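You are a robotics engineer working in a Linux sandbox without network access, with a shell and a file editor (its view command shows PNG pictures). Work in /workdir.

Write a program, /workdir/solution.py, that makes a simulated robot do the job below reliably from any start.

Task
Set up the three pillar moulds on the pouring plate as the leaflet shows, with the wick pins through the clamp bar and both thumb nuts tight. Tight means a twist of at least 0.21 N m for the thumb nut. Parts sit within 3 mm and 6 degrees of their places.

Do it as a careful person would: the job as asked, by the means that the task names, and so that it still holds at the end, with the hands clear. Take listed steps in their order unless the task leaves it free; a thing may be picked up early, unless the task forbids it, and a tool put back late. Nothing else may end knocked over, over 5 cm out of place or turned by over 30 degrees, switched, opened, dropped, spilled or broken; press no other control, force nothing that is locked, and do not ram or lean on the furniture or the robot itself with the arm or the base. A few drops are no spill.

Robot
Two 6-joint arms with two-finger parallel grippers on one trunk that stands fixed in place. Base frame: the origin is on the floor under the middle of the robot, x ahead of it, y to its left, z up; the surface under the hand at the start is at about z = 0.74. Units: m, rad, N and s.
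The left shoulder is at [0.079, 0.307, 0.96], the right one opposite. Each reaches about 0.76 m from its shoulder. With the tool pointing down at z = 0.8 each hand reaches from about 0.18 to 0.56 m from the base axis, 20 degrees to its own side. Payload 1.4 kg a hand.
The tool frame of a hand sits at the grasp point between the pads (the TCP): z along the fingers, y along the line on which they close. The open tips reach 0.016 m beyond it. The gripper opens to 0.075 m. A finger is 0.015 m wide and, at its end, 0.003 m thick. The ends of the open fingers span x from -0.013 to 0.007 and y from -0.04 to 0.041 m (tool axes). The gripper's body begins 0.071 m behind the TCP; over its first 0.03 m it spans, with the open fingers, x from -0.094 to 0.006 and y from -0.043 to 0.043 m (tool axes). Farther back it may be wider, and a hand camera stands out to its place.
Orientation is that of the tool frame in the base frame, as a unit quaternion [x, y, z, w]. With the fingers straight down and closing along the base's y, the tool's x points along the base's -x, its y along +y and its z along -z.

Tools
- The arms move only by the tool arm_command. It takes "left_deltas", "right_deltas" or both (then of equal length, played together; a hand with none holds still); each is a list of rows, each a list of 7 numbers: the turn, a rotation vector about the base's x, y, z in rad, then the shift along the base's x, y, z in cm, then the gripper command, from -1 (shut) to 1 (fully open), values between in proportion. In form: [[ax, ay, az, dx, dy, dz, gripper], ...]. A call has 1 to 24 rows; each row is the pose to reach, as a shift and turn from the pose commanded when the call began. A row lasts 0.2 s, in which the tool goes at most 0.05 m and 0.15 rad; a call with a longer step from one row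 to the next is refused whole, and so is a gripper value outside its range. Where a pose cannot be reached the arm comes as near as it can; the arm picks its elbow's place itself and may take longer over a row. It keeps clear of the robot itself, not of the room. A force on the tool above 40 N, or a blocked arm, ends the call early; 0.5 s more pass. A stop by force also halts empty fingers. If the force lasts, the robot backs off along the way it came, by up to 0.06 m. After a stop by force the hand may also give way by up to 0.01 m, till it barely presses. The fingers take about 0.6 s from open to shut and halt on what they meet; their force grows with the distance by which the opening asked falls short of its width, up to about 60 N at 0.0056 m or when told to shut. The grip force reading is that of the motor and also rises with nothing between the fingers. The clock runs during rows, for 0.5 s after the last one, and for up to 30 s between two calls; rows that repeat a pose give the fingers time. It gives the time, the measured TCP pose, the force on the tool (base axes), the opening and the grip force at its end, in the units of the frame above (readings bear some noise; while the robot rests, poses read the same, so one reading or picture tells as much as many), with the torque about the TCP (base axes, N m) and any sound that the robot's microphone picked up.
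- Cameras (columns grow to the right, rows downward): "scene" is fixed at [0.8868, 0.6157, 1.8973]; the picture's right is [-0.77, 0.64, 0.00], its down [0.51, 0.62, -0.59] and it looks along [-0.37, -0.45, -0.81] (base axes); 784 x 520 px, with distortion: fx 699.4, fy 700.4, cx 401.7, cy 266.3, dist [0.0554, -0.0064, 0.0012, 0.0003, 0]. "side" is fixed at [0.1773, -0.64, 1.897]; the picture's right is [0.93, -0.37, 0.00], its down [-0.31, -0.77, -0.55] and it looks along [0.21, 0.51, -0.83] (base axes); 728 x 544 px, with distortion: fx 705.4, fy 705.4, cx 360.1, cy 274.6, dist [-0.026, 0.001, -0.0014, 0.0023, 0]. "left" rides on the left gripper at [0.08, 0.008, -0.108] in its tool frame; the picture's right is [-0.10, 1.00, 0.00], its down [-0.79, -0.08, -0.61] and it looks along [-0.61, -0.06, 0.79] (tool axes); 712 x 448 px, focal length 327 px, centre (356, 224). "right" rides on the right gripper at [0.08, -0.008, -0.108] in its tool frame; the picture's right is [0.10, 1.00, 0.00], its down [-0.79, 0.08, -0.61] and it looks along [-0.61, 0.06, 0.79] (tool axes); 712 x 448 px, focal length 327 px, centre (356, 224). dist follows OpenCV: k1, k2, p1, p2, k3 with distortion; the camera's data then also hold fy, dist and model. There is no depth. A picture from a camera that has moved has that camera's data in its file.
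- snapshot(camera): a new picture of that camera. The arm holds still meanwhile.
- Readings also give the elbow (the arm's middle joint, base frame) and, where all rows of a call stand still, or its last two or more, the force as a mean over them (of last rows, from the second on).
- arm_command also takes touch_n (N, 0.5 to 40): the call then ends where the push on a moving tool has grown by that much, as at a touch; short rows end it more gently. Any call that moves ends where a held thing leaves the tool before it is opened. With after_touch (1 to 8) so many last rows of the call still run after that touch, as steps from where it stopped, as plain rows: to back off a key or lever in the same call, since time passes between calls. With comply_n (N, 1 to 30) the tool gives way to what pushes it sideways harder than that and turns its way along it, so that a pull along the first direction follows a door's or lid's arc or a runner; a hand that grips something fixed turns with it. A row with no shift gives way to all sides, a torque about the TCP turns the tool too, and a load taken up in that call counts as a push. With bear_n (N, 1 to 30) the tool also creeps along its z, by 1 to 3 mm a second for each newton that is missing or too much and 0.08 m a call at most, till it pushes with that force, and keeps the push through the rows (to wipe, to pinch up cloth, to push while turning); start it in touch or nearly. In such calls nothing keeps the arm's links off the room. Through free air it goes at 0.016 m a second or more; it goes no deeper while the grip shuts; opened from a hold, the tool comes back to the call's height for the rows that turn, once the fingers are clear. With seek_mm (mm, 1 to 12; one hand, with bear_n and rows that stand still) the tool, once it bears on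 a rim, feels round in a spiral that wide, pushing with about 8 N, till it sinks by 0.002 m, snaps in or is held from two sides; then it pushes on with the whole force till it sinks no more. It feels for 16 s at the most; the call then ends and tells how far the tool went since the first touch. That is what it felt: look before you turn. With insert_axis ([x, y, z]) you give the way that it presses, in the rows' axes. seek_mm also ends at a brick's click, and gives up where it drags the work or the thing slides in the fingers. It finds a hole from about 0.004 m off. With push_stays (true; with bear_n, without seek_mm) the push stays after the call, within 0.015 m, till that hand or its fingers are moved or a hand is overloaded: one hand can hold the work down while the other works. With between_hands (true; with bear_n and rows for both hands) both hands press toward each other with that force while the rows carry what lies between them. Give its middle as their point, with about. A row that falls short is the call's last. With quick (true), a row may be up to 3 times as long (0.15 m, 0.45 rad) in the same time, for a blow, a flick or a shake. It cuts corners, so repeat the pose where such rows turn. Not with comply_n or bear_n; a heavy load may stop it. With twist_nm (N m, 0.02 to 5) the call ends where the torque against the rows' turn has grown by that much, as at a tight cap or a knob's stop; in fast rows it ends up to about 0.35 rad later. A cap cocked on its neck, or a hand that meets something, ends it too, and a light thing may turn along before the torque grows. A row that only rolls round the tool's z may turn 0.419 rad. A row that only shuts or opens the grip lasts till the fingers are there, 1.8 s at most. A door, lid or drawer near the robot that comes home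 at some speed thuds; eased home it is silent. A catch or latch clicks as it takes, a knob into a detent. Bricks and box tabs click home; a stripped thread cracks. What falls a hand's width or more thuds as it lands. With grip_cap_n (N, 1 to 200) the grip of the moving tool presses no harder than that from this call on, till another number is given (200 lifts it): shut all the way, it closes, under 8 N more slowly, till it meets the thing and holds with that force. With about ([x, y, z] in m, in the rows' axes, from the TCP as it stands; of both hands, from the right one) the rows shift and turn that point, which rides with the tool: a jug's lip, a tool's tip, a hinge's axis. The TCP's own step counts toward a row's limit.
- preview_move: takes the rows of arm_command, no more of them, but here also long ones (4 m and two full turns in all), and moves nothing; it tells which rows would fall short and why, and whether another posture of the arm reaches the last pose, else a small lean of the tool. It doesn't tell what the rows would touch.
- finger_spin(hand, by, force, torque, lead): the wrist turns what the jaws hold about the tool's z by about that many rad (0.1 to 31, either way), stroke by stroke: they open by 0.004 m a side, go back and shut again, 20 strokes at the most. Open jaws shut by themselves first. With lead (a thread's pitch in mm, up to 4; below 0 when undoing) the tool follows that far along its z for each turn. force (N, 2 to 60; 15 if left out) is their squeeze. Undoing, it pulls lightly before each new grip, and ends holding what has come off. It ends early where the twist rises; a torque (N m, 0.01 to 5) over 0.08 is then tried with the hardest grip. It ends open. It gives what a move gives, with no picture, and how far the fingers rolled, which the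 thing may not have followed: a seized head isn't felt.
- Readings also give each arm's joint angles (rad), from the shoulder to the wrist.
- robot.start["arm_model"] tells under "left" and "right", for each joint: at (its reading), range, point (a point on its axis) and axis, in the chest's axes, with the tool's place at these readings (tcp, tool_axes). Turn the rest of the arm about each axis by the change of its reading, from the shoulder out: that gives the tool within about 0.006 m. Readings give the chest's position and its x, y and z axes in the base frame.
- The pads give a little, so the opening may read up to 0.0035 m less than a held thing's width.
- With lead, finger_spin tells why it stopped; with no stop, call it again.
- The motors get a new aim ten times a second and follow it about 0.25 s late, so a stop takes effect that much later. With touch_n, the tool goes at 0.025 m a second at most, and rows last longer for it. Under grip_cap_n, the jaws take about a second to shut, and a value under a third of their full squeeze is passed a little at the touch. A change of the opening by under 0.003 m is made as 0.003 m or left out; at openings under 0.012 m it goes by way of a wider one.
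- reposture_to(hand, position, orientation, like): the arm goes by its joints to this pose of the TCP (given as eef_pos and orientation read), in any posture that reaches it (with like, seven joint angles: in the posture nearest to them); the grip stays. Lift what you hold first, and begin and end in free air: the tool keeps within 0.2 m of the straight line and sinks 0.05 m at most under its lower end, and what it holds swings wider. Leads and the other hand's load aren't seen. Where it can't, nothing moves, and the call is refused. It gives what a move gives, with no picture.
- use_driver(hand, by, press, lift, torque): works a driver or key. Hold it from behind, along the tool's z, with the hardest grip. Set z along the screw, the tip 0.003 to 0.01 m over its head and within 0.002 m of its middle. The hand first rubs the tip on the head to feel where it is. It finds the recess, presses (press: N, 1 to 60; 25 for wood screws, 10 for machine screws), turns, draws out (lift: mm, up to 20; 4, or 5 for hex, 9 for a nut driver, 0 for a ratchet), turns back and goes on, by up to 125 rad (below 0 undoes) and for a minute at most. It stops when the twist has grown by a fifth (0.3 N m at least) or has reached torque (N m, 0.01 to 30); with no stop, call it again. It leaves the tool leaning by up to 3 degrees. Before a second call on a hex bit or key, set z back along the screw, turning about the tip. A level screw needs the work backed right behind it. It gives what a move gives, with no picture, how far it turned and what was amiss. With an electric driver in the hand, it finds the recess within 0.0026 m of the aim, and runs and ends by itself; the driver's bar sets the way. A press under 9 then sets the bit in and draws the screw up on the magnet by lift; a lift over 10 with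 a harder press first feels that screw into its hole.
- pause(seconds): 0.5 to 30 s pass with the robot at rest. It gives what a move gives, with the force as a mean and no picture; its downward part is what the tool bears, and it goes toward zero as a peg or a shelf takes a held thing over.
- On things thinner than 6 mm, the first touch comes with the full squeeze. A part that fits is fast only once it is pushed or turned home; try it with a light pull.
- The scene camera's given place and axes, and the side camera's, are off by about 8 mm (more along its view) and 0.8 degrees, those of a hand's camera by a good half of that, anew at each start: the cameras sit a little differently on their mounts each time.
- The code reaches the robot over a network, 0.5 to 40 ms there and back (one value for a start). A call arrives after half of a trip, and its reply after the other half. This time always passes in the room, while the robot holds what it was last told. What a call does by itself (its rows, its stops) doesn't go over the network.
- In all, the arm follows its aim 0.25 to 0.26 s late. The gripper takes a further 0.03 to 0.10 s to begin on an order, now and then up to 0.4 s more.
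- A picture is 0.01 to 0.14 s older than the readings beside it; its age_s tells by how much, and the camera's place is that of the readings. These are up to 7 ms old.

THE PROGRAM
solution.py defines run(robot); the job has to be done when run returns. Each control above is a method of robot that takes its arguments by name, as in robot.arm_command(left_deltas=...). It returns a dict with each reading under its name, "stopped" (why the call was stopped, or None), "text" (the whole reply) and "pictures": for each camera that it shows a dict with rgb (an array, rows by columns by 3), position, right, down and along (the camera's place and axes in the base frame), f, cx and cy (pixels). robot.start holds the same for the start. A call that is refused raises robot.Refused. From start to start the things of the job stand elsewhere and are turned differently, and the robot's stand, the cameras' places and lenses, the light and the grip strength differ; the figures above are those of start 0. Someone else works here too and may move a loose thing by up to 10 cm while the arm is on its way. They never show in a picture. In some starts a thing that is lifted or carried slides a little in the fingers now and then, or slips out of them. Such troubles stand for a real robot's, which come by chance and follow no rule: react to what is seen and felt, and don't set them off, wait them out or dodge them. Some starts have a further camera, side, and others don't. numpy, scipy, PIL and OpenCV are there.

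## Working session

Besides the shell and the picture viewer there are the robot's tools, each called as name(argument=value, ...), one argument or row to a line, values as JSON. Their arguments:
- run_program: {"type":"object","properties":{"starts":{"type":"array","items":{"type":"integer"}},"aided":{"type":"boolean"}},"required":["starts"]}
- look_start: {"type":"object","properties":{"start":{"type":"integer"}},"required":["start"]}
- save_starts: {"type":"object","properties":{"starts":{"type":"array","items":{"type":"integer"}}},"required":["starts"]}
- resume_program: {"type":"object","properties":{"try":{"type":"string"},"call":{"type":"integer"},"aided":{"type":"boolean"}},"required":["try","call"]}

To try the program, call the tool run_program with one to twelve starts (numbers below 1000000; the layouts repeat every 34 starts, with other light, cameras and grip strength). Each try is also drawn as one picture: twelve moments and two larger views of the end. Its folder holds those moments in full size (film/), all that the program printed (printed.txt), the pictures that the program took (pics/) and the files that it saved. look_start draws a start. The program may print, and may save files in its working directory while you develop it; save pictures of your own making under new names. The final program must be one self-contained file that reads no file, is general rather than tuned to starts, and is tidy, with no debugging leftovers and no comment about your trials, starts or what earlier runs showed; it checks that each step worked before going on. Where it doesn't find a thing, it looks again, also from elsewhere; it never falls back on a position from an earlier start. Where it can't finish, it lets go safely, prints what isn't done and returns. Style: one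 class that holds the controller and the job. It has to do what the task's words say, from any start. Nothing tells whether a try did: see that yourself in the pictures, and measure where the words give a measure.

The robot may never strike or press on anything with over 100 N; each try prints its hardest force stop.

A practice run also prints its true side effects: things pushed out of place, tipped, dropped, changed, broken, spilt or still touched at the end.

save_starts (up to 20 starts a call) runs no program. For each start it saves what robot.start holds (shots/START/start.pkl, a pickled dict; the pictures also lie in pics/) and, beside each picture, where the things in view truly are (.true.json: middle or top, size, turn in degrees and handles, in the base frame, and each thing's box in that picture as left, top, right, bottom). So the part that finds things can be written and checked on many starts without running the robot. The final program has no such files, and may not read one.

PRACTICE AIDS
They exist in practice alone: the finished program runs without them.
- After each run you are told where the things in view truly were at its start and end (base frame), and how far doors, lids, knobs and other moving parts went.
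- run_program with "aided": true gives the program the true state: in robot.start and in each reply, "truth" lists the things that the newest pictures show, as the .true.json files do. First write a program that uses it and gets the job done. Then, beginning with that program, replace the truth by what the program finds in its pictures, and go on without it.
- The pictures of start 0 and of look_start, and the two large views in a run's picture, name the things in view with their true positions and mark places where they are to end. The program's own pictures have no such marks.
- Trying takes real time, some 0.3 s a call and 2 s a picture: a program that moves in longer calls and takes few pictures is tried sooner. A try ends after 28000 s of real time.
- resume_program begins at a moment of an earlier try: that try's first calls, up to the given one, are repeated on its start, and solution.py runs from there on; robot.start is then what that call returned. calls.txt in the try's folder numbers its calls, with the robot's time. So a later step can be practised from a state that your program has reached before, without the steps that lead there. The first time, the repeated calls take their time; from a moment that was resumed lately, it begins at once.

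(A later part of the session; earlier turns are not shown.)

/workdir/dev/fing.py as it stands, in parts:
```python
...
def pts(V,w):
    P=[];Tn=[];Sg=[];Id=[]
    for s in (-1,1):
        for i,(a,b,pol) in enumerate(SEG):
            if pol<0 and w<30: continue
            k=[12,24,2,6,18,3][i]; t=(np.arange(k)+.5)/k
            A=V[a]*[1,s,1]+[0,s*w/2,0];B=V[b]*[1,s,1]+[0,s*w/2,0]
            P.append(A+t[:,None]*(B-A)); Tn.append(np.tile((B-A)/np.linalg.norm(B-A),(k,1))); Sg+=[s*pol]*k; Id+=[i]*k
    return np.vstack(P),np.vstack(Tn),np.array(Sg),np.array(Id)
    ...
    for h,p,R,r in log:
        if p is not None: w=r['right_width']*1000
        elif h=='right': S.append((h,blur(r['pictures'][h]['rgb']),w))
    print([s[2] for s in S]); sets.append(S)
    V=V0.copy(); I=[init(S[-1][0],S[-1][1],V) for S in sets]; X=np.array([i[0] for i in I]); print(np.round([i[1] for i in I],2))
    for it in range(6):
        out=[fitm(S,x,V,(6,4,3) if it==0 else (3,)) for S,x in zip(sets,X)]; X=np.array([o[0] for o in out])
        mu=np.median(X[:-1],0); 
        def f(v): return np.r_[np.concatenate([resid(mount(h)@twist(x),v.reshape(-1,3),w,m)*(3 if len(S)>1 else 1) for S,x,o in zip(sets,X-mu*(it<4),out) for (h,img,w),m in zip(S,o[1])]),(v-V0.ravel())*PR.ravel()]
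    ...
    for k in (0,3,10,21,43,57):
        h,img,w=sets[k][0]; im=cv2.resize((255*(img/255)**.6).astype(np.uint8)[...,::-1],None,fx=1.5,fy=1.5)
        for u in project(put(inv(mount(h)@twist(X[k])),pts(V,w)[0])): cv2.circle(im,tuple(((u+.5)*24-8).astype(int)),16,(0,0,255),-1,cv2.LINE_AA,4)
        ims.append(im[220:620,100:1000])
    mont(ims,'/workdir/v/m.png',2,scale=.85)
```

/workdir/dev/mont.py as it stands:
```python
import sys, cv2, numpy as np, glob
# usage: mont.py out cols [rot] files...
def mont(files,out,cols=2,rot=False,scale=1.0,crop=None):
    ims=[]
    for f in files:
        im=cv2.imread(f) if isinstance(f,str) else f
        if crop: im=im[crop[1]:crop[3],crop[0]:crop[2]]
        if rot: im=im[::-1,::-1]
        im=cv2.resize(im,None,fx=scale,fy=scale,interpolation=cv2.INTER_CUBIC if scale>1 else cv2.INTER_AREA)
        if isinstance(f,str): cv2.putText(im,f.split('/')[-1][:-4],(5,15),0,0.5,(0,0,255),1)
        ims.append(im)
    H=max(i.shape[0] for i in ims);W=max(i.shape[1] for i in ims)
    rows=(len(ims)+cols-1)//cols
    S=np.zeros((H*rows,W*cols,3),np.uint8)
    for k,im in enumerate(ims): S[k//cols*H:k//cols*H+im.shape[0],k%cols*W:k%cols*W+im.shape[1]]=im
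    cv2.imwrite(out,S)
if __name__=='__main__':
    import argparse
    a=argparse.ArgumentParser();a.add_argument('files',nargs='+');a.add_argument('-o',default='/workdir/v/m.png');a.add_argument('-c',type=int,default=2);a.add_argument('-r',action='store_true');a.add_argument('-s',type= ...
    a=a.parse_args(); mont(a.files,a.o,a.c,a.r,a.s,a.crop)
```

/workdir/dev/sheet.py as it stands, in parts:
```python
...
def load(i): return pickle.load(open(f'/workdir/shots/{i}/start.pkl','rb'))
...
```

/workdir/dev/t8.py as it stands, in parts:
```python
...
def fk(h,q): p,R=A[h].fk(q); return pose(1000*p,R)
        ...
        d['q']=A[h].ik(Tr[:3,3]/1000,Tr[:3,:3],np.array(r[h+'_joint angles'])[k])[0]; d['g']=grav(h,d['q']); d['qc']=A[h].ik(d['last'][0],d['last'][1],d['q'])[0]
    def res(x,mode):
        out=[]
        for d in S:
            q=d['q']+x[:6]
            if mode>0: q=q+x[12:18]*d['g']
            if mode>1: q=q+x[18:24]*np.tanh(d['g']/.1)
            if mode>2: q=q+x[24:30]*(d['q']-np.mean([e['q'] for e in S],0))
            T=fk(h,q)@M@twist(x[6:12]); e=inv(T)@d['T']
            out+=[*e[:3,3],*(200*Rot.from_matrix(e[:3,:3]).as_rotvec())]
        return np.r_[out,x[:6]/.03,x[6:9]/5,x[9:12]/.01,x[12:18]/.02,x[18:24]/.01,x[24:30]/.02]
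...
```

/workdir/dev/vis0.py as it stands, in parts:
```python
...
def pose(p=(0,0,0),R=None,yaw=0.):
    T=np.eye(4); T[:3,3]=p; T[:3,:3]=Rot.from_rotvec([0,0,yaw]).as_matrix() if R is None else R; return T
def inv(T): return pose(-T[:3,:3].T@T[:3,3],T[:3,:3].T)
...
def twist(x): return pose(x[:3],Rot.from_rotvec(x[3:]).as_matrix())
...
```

View /workdir/v/m.png

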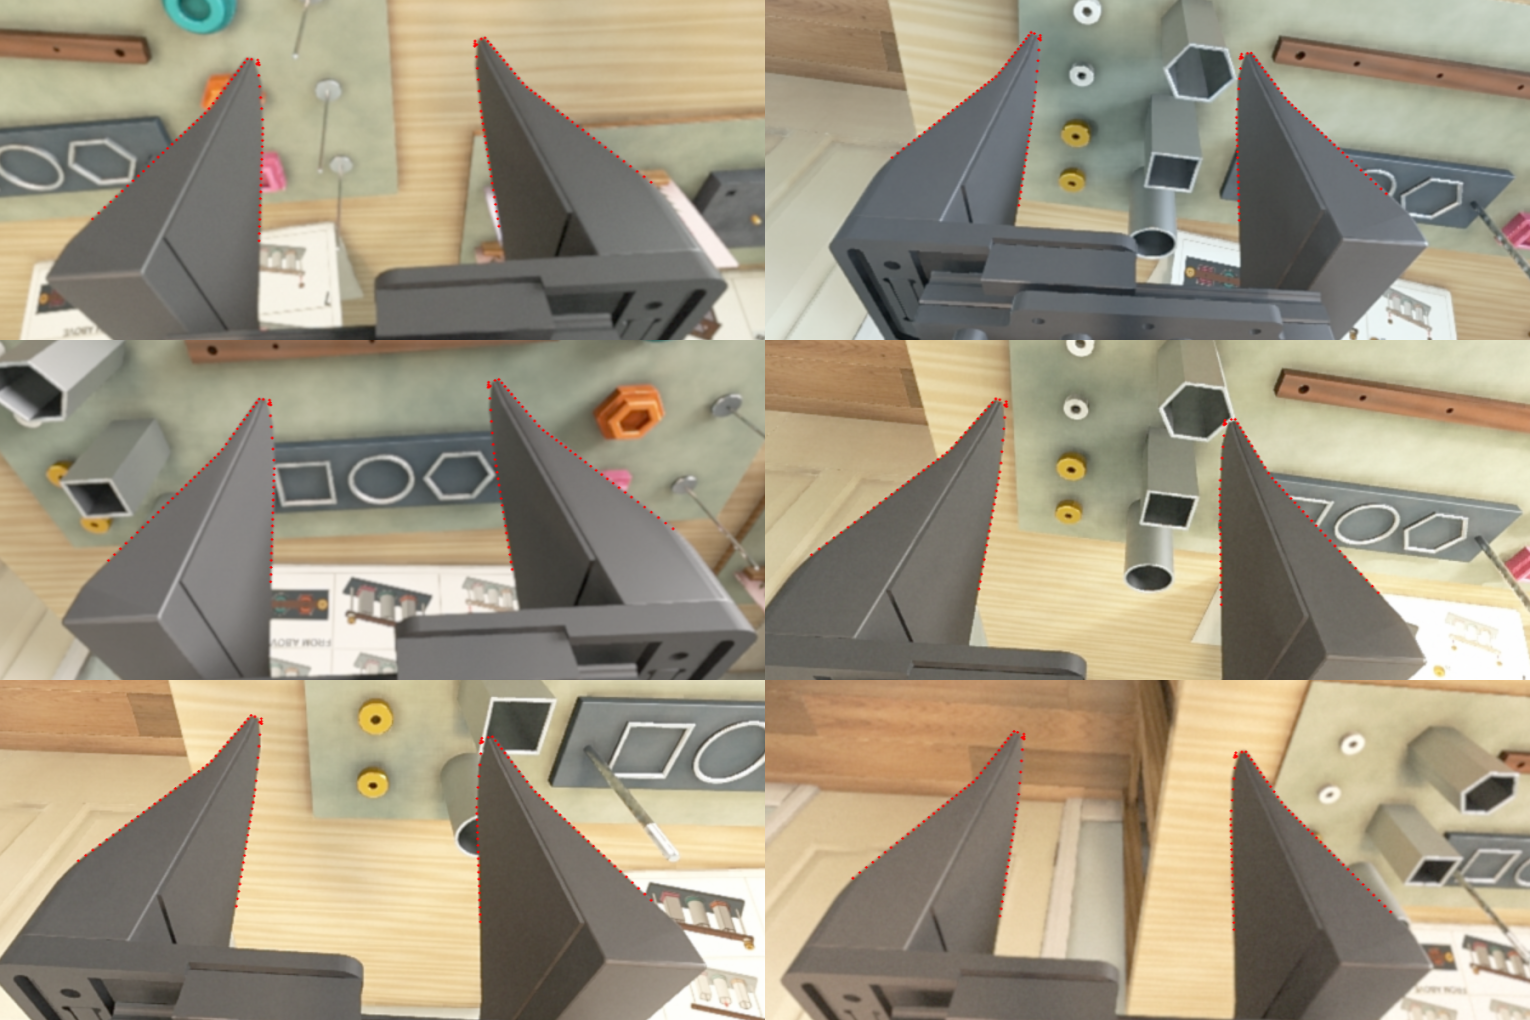

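```bash
cd /workdir; python3 - <<'E'
s=open('dev/fing.py').read()
a=s.index('V0=');b=s.index('def pts')
s=s[:a]+'''V0=np.array([[5,1.2,16],[6,2.7,14.5],[8,5.,-8],[8.5,8,-19],[9,21.8,-52],[0,0,16],[-6,0,10],[-13,0,1],[-34,0,-28.]])
PR=np.array([[.7,.7,300]]*5+[[.7,30,300]]*4)
SEG=[(0,1,1,2),(1,2,1,10),(2,3,1,5),(3,4,1,16),(5,0,1,2),(5,6,-1,3),(6,7,-1,4),(7,8,-1,12)]
'''+s[b:]
s=s.replace("(a,b,pol) in","(a,b,pol,k) in").replace("k=[12,24,2,6,18,3][i]; ","")
s=s.replace("print(np.round([i[1] for i in I],2))","X=pickle.load(open('/workdir/dev/fing.pkl','rb'))[1]")
s=s.replace("mu=np.median(X[:-1],0); ","mu=X[:-1].mean(0)*[1,1,1,1,1,1]; ").replace("(it<4)","(it<5)").replace("range(6):","range(7):")
s=s.replace("print(s[2]","print(s[2]").replace("w=r['right_width']*1000","w=r['right_width']*1000; w={26:26.25,37:37.5,49:48.75}.get(round(w),w)")
s=s.replace("fx=1.5,fy=1.5","fx=4,fy=4").replace("(u+.5)*24-8","(u+.5)*64-8").replace("im[220:620,100:1000]","im[600:1100,900:2000]").replace("scale=.85","scale=.7").replace("astype(int)),16,","astype(int)),28,")
open('dev/fing.py','w').write(s)
E
time python3 dev/fing.py
```

```text
[0.0, 15.0, 26.25, 37.5, 48.75, 60.0, 75.0]
0 0.3383987204263632 [ 0.    0.02  0.07  0.   -0.   -0.  ] [3.78 2.81 5.96] [0.46 0.66 0.29] [ 0.04  1.17  5.09  0.01 -0.   -0.  ] [ 3.34  0.01 -0.82 -0.    0.   -0.  ] [-0.09  0.63  4.8   0.   -0.   -0.01]
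[[  5.21   7.12   8.24   9.07   8.76   0.14  -6.65 -14.59 -36.7 ]
 [  0.62   2.45   5.47   7.61  21.83   0.59  -0.    -0.05   0.65]
 [ 16.    14.5   -8.   -19.   -52.    16.    10.     1.   -28.  ]]
1 0.2920455178321415 [-0.    0.02  0.07  0.   -0.   -0.  ] [3.77 2.81 5.94] [0.47 0.67 0.27] [-0.14  1.16  4.82  0.01 -0.   -0.  ] [ 3.05  0.08 -0.82 -0.    0.01 -0.01] [-0.44  0.52  4.81  0.   -0.   -0.01]
[[  5.16   7.15   8.31   9.23   8.62  -1.13  -5.92 -14.48 -36.98]
 [  0.97   2.43   5.43   7.45  21.98   0.61  -0.15  -0.09   0.8 ]
 [ 16.    14.5   -8.   -19.   -52.    16.    10.     1.   -28.  ]]
2 0.295851048330338 [-0.    0.02  0.07  0.   -0.   -0.  ] [3.8  2.82 5.93] [0.46 0.68 0.26] [-0.23  1.1   4.84  0.01 -0.   -0.  ] [ 3.15  0.13 -0.72 -0.    0.   -0.01] [-0.51  0.53  4.81  0.   -0.   -0.01]
[[  5.1    7.14   8.31   9.19   8.54  -1.98  -6.07 -14.45 -37.01]
 [  0.96   2.44   5.43   7.49  22.08   0.59  -0.11  -0.1    0.81]
 [ 16.    14.5   -8.   -19.   -52.    16.    10.     1.   -28.  ]]
3 0.2983552596478026 [-0.    0.02  0.07  0.   -0.   -0.  ] [3.8  2.83 5.93] [0.46 0.68 0.26] [-0.27  1.08  4.85  0.01 -0.   -0.  ] [ 3.14  0.11 -0.7  -0.    0.   -0.01] [-0.54  0.53  4.8   0.   -0.   -0.01]
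[[  5.11   7.14   8.28   9.16   8.48  -2.27  -6.39 -14.42 -37.09]
 [  0.98   2.44   5.45   7.53  22.15   0.56  -0.04  -0.11   0.83]
 [ 16.    14.5   -8.   -19.   -52.    16.    10.     1.   -28.  ]]
4 0.29918913749817855 [-0.    0.02  0.07  0.   -0.   -0.  ] [3.81 2.83 5.93] [0.47 0.68 0.26] [-0.3   1.05  4.85  0.01 -0.   -0.  ] [ 3.2   0.11 -0.69 -0.    0.   -0.01] [-0.52  0.55  4.8   0.   -0.   -0.01]
[[  5.12   7.13   8.27   9.12   8.44  -2.39  -6.38 -14.41 -37.16]
 [  0.99   2.45   5.46   7.57  22.2    0.54  -0.03  -0.11   0.84]
 [ 16.    14.5   -8.   -19.   -52.    16.    10.     1.   -28.  ]]
5 0.1678835547778321 [ 0.57  0.02 -0.04 -0.   -0.01 -0.  ] [3.82 2.84 5.93] [0.47 0.69 0.26] [ 0.22  1.04  4.76  0.01 -0.01 -0.  ] [ 3.76  0.12 -0.79 -0.   -0.   -0.01] [ 0.06  0.57  4.68  0.   -0.01 -0.01]
[[  5.05   7.08   8.2    9.08   8.56  -2.79  -6.26 -14.9  -37.96]
 [  0.92   2.53   5.52   7.61  22.06   0.56  -0.09  -0.03   1.05]
 [ 16.    14.5   -8.   -19.   -52.    16.    10.     1.   -28.  ]]
6 0.16630029939489543 [ 0.43  0.   -0.05 -0.   -0.   -0.  ] [3.73 2.83 5.94] [0.48 0.65 0.25] [ 0.27  1.12  4.68  0.01 -0.01 -0.  ] [ 3.46  0.15 -0.76 -0.    0.   -0.01] [-0.27  0.57  4.78  0.   -0.   -0.01]
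[[  5.04   7.11   8.12   9.07   8.61  -3.    -6.55 -15.05 -38.45]
 [  0.92   2.51   5.58   7.62  22.01   0.56  -0.04  -0.01   1.17]
 [ 16.    14.5   -8.   -19.   -52.    16.    10.     1.   -28.  ]]
real	1m9.111s
user	1m0.751s
sys	0m1.221s
```

View /workdir/v/m.png

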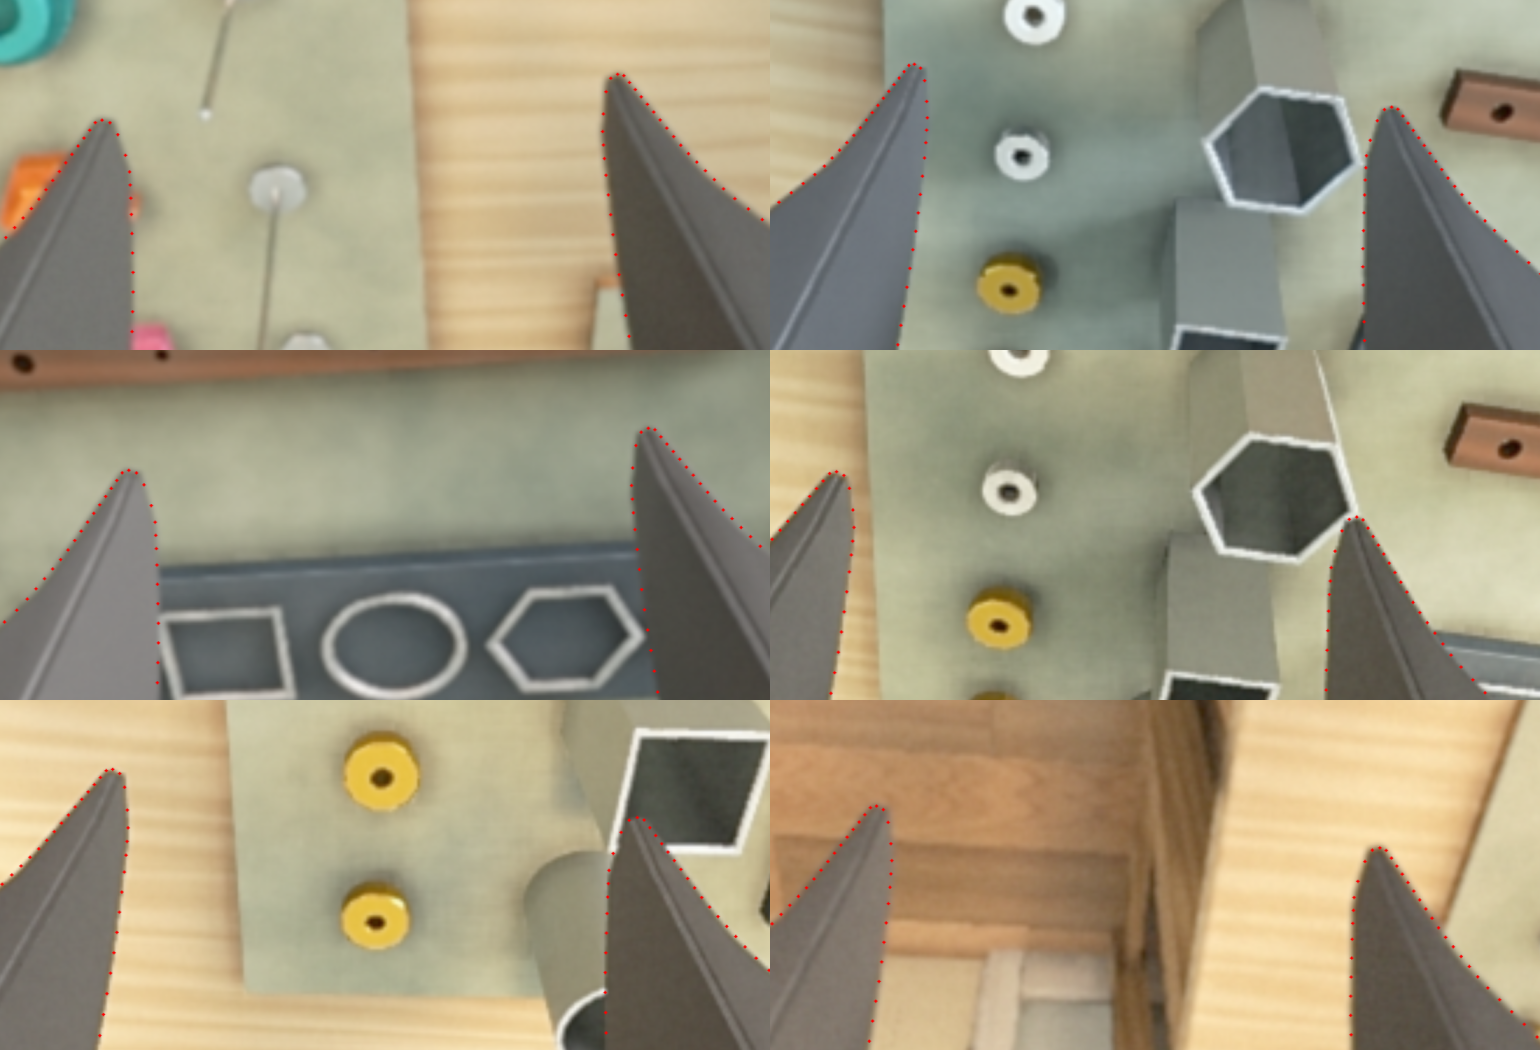

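```bash
cd /workdir; python3 - <<'E'
s=open('dev/t8.py').read()
a=s.index('    def res(')
s=s[:a]+'''    seq=[np.array(r[h+'_joint angles'])[k] for hh,p,R,r in log if p is not None]; ids=[id(r) for hh,p,R,r in log if p is not None]
    tm=[r['time_s'] for hh,p,R,r in log if p is not None]
    st=np.zeros(6); prev=seq[0]; pl={}
    for q,t in zip(seq,tm): st=np.clip(st+(q-prev)/.008,-1,1); prev=q; pl[t]=st.copy()
    for d in S: d['s']=pl[d['last'][2]['time_s']]
    S=[d for d in S if d['k'] not in (9,10,20,21)] if h=='left' else S
    def res(x,mode):
        out=[]
        for d in S:
            q=d['q']+x[:6]
            if mode>0: q=q+x[18:24]*d['s']
            if mode>1: q=q+x[12:18]*d['g']
            if mode>2: q=q+x[24:30]*(d['q']-np.mean([e['q'] for e in S],0))
            T=fk(h,q)@M@twist(x[6:12]); e=inv(T)@d['T']
            out+=[*e[:3,3],*(200*Rot.from_matrix(e[:3,:3]).as_rotvec())]
        return np.r_[out,x[:6]/.03,x[6:9]/5,x[9:12]/.01,x[12:18]/.02,x[18:24]/.01,x[24:30]/.02]
    for mode in (0,1,2,3):
        x=least_squares(res,np.zeros(30),args=(mode,),x_scale=np.r_[[.03]*6,[5]*3,[.01]*21],loss='soft_l1').x; r=res(x,mode)[:-30].reshape(-1,6)
        print(mode,'mad',1.48*np.median(np.abs(r),0),'\\n off',np.degrees(x[:6]),'mount',x[6:9],np.degrees(x[9:12]),'\\n sag',np.degrees(x[12:18]),'play',np.degrees(x[18:24]),'gain',100*x[24:30])
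    print(np.c_[[d['k'] for d in S],r,[d['s'] for d in S]])
'''
open('dev/t8b.py','w').write(s)
E
python3 dev/t8b.py
```

```text
left 27
0 mad [2.07 1.7  1.07 0.75 0.84 0.64] 
 off [ 0.49 -0.74  0.99 -2.12  1.15  0.41] mount [ 3.12 -1.79 -2.42] [-0.13  0.07 -0.1 ] 
 sag [0. 0. 0. 0. 0. 0.] play [0. 0. 0. 0. 0. 0.] gain [0. 0. 0. 0. 0. 0.]
1 mad [2.23 1.46 1.12 0.57 1.16 0.4 ] 
 off [ 0.54 -0.88  1.19 -2.13  1.14  0.44] mount [ 3.33 -1.55 -1.91] [-0.16  0.08 -0.1 ] 
 sag [-0.  0.  0.  0. -0.  0.] play [ 0.11  0.08 -0.1   0.   -0.07 -0.02] gain [0. 0. 0. 0. 0. 0.]
2 mad [2.28 0.95 0.75 0.49 1.14 0.66] 
 off [ 0.55 -2.    1.16 -1.97  1.31  0.44] mount [ 3.16 -2.68 -0.52] [-0.2  -0.05 -0.21] 
 sag [-0.    0.12 -0.03  0.6   0.38  0.  ] play [ 0.12 -0.04 -0.02  0.03 -0.06 -0.  ] gain [0. 0. 0. 0. 0. 0.]
3 mad [0.99 0.46 0.57 0.42 1.61 0.41] 
 off [ 0.46 -0.47  1.17 -1.9   1.31  0.38] mount [ 3.14 -1.03  1.1 ] [-0.54 -0.03 -0.18] 
 sag [-0.   -0.1   0.06  0.55  0.12 -0.  ] play [-0.08  0.02  0.01  0.04 -0.09 -0.03] gain [ 1.84  2.57 -0.45  0.02 -0.03  1.03]
[[ 0.   -0.23 -0.64  0.09 -0.23 -0.1  -0.08  0.75  1.    1.   -1.    1.    1.  ]
 [ 1.    0.55  0.15 -0.62  0.17 -1.09 -0.14 -1.    1.    1.   -1.   -0.75  1.  ]
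 [ 2.    0.67  1.2  -1.41  0.59 -0.53 -0.47 -1.    1.    1.   -1.   -1.   -1.  ]
 [ 3.    0.02 -0.93  0.28 -0.84 -0.11 -0.01  1.    1.    1.   -1.    1.    1.  ]
 [ 4.    0.22 -0.11 -0.16  0.09 -1.14 -0.2  -1.    1.    1.   -1.   -1.    1.  ]
 [ 5.    0.36  0.4   0.13 -0.17 -0.74 -0.07 -1.    1.    1.   -1.   -1.   -1.  ]
 [ 6.    0.51  0.03 -0.52 -0.23 -0.53 -0.3   1.    1.    1.   -1.    1.    1.  ]
 [ 7.    0.03 -0.16  0.13 -0.63  0.32  0.49 -1.    1.    1.   -1.   -1.   -1.  ]
 [ 8.    1.53 -0.16 -0.36 -0.2  -2.29 -0.28 -1.    1.    1.   -1.    0.63  0.5 ]
 [11.   -1.    0.29 -0.3   0.28  1.43  0.5   1.    1.    1.   -1.    1.   -0.75]
 [12.   -0.78 -0.1  -0.52 -0.48  0.78  0.69  1.    1.    1.   -1.    1.    1.  ]
 [15.   -0.73  0.09  1.28 -0.01  1.6  -0.49  1.    1.    1.   -1.   -1.    1.  ]
 [16.   -0.08  0.31  1.62  0.16  1.12  0.96  1.    1.    1.   -1.    1.    1.  ]
 [17.   -0.48 -0.31 -0.06  0.29 -0.05 -0.12 -1.    1.    1.   -1.   -0.87 -1.  ]
 [18.   -1.87  1.26  0.53  0.58  0.86  0.34  1.    1.    1.   -1.   -1.   -1.  ]
 [19.   -2.21 -0.41  1.8  -0.52  2.97 -0.77  1.    1.    1.   -1.    1.    1.  ]
 [22.    0.25 -0.28  0.23 -0.79  0.39  0.07 -0.75  1.    1.   -1.   -1.    1.  ]
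 [23.   -0.76 -0.45  0.18 -0.39  1.18 -0.32  0.75  0.87 -0.62  0.37 -1.   -1.  ]
 [24.    0.18 -0.99 -0.69 -0.08 -0.33  0.07 -0.75 -1.    1.   -1.   -0.63 -0.75]
 [25.    1.42 -0.52 -0.39  0.11 -1.58  0.15 -1.   -1.    1.    1.   -1.   -1.  ]
 [26.   -1.48  2.18  0.74  1.52  2.6  -0.28  0.87  1.    1.   -1.   -1.   -1.  ]
 [27.    2.22  0.78 -1.15  1.03 -1.54  0.11 -1.   -0.5   1.   -1.    1.    1.  ]
 [28.    1.95 -0.07  0.26 -0.03 -1.5   0.2  -1.   -1.    1.    1.   -1.   -1.  ]]
right 13
0 mad [1.65 1.35 0.45 0.39 0.51 0.46] 
 off [-0.64  0.53 -0.63  1.2  -0.12  1.81] mount [-0.04  2.2   7.19] [ 0.54 -0.05  0.14] 
 sag [0. 0. 0. 0. 0. 0.] play [0. 0. 0. 0. 0. 0.] gain [0. 0. 0. 0. 0. 0.]
1 mad [1.15 1.23 0.52 0.38 0.46 0.48] 
 off [-0.64  0.65 -0.81  1.3  -0.17  1.81] mount [-0.23  2.32  7.17] [ 0.38 -0.03  0.16] 
 sag [ 0. -0.  0. -0. -0. -0.] play [-0.13 -0.    0.1  -0.03 -0.14 -0.  ] gain [0. 0. 0. 0. 0. 0.]
2 mad [1.09 1.17 0.59 0.51 0.47 0.37] 
 off [-0.59  1.07 -1.26  1.29 -0.11  1.85] mount [-0.63  2.54  6.99] [ 0.34 -0.02  0.19] 
 sag [ 0.   -0.04  0.1  -0.02  0.46 -0.  ] play [-0.13 -0.01  0.05 -0.05 -0.1   0.  ] gain [0. 0. 0. 0. 0. 0.]
3 mad [0.7  0.82 0.51 0.53 0.48 0.7 ] 
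 off [-0.7  -0.05 -1.88  1.61 -0.07  1.81] mount [0.59 2.01 8.2 ] [0.24 0.09 0.23] 
 sag [ 0.    0.07  0.26 -0.14  0.29 -0.  ] play [-0.09 -0.03 -0.14 -0.11 -0.06 -0.01] gain [-1.28 -0.46  1.11  0.22 -0.9   0.31]
[[29.   -0.78 -0.55 -0.5  -0.45 -0.32 -0.6   1.    1.    1.   -1.    0.37  1.  ]
 [30.   -1.18 -0.72 -0.49 -0.54  0.89 -0.5   1.    1.    1.   -1.    1.   -1.  ]
 [31.   -0.61  0.   -0.28 -0.25  0.25  0.33 -0.75  1.    1.   -1.   -1.   -0.75]
 [32.    0.21  0.4  -0.34  0.41 -0.28  0.5  -1.   -1.    1.   -1.   -1.   -1.  ]
 [33.    0.45  1.11 -0.43  0.07 -0.55  0.35 -0.75  1.    1.   -1.   -1.    1.  ]
 [34.    0.47  0.3   0.13  0.45 -0.04 -0.16  1.    1.    1.   -1.    1.    1.  ]
 [35.   -0.51 -0.88  0.69 -0.18  0.56 -0.08  0.5   1.    1.   -1.    1.    1.  ]
 [36.    0.97  1.22 -0.03  0.34 -0.48  0.47 -1.    1.    1.   -1.   -1.   -1.  ]
 [37.    0.83  0.47 -0.29  0.73 -0.11  0.2   1.    1.    1.   -1.    1.    1.  ]
 [38.   -0.07 -0.63  0.74 -0.25  0.79  0.69  1.    1.    1.   -1.    1.    1.  ]
 [39.    0.31  0.55  0.34  0.39 -0.36 -0.51 -1.    1.    0.12 -0.13 -0.88 -1.  ]
 [40.    0.12  0.06  0.07 -0.36  0.02 -0.57 -1.   -1.    1.   -1.   -0.75  0.75]
 [41.   -0.37 -1.39  0.9  -0.04  0.02  0.04  1.    0.37  1.   -1.   -0.88 -1.  ]]
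```

```bash
cd /workdir; python3 - <<'E'
s=open('dev/t8b.py').read()
s=s.replace("            T=fk(h,q)@M","            B0=pose([60,300 if h=='left' else -300,920]); T=B0@twist(x[30:36])@inv(B0)@fk(h,q)@M").replace("x[24:30]/.02]","x[24:30]/.02,x[30:33]/8,x[33:36]/.01]").replace("np.zeros(30)","np.zeros(36)").replace("[.01]*21]","[.01]*21,[5]*3,[.01]*3]").replace("[:-30]","[:-36]").replace("100*x[24:30])","100*x[24:30],'base',x[30:33],np.degrees(x[33:]))")
s=s[:s.index("    print(np.c_[[d['k']")]
open('dev/t8c.py','w').write(s)
E
python3 dev/t8c.py
```

```text
left 27
0 mad [0.35 0.56 0.29 0.64 0.48 0.37] 
 off [ 0.27  0.61 -0.16 -1.81  1.13  0.25] mount [4.21 0.91 0.33] [ 0.06 -0.02 -0.18] 
 sag [-0. -0. -0.  0.  0.  0.] play [ 0.  0. -0.  0. -0.  0.] gain [ 0. -0.  0.  0.  0. -0.] base [-7.92 -1.31 -1.48] [ 0.03 -0.74 -0.03]
1 mad [0.23 0.48 0.23 0.59 0.24 0.2 ] 
 off [ 0.28  0.65 -0.25 -1.73  1.16  0.26] mount [4.25 1.24 0.52] [ 0.02 -0.04 -0.19] 
 sag [ 0. -0. -0. -0. -0. -0.] play [-0.08  0.02 -0.03 -0.03 -0.08 -0.01] gain [ 0.  0. -0. -0.  0.  0.] base [-8.49 -1.28 -1.84] [ 0.01 -0.74 -0.03]
2 mad [0.21 0.34 0.15 0.35 0.29 0.16] 
 off [ 0.29  0.2  -0.25 -1.67  1.22  0.26] mount [4.2  0.64 0.91] [-0.03 -0.07 -0.22] 
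 sag [-0.    0.04 -0.    0.26  0.6   0.  ] play [-0.07 -0.02 -0.   -0.02 -0.06 -0.  ] gain [ 0. -0.  0.  0.  0. -0.] base [-8.05 -1.29 -1.83] [-0.   -0.74 -0.03]
3 mad [0.22 0.26 0.19 0.32 0.31 0.18] 
 off [ 0.3  -0.12 -0.33 -1.49  1.24  0.27] mount [4.23 0.59 1.37] [-0.12 -0.06 -0.21] 
 sag [-0.    0.08  0.02  0.2   0.26  0.  ] play [-0.08 -0.03 -0.02 -0.02 -0.06 -0.01] gain [ 0.13 -0.29  0.17 -0.06 -0.79  0.19] base [-7.99 -1.21 -1.97] [-0.01 -0.75 -0.03]
right 13
0 mad [0.37 0.27 0.18 0.54 0.22 0.21] 
 off [ 0.03  0.38  0.25  0.72 -0.48  2.45] mount [0.08 0.85 5.4 ] [ 0.42 -0.31 -0.02] 
 sag [0. 0. 0. 0. 0. 0.] play [-0.  0. -0.  0.  0. -0.] gain [ 0. -0. -0. -0. -0.  0.] base [ 6.88 -3.35  1.45] [-0.13 -0.21  0.  ]
1 mad [0.21 0.21 0.26 0.38 0.23 0.25] 
 off [-0.05  0.46  0.16  0.86 -0.51  2.39] mount [0.12 1.12 5.55] [ 0.32 -0.27 -0.  ] 
 sag [-0. -0. -0.  0.  0. -0.] play [-0.07 -0.01  0.03 -0.01 -0.09 -0.02] gain [-0.  0. -0. -0. -0.  0.] base [ 6.57 -2.86  0.89] [-0.09 -0.28 -0.01]
2 mad [0.2  0.24 0.08 0.23 0.2  0.25] 
 off [-0.09 -0.12  0.15  0.94 -0.59  2.33] mount [0.12 0.75 6.11] [ 0.26 -0.36 -0.05] 
 sag [0.   0.04 0.02 0.31 0.4  0.  ] play [-0.06  0.02  0.05  0.02 -0.07 -0.02] gain [-0.  0. -0.  0. -0.  0.] base [ 7.12 -2.2   0.22] [-0.07 -0.31 -0.01]
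3 mad [0.23 0.24 0.07 0.21 0.12 0.25] 
 off [-0.09 -0.09  0.18  0.98 -0.6   2.33] mount [0.11 0.73 6.08] [ 0.26 -0.36 -0.05] 
 sag [-0.    0.03  0.03  0.26  0.16  0.  ] play [-0.06  0.02  0.06  0.05 -0.06  0.  ] gain [ 0.04  0.11 -0.07 -0.13 -0.4  -0.13] base [ 7.3  -2.1   0.18] [-0.07 -0.3  -0.01]
```

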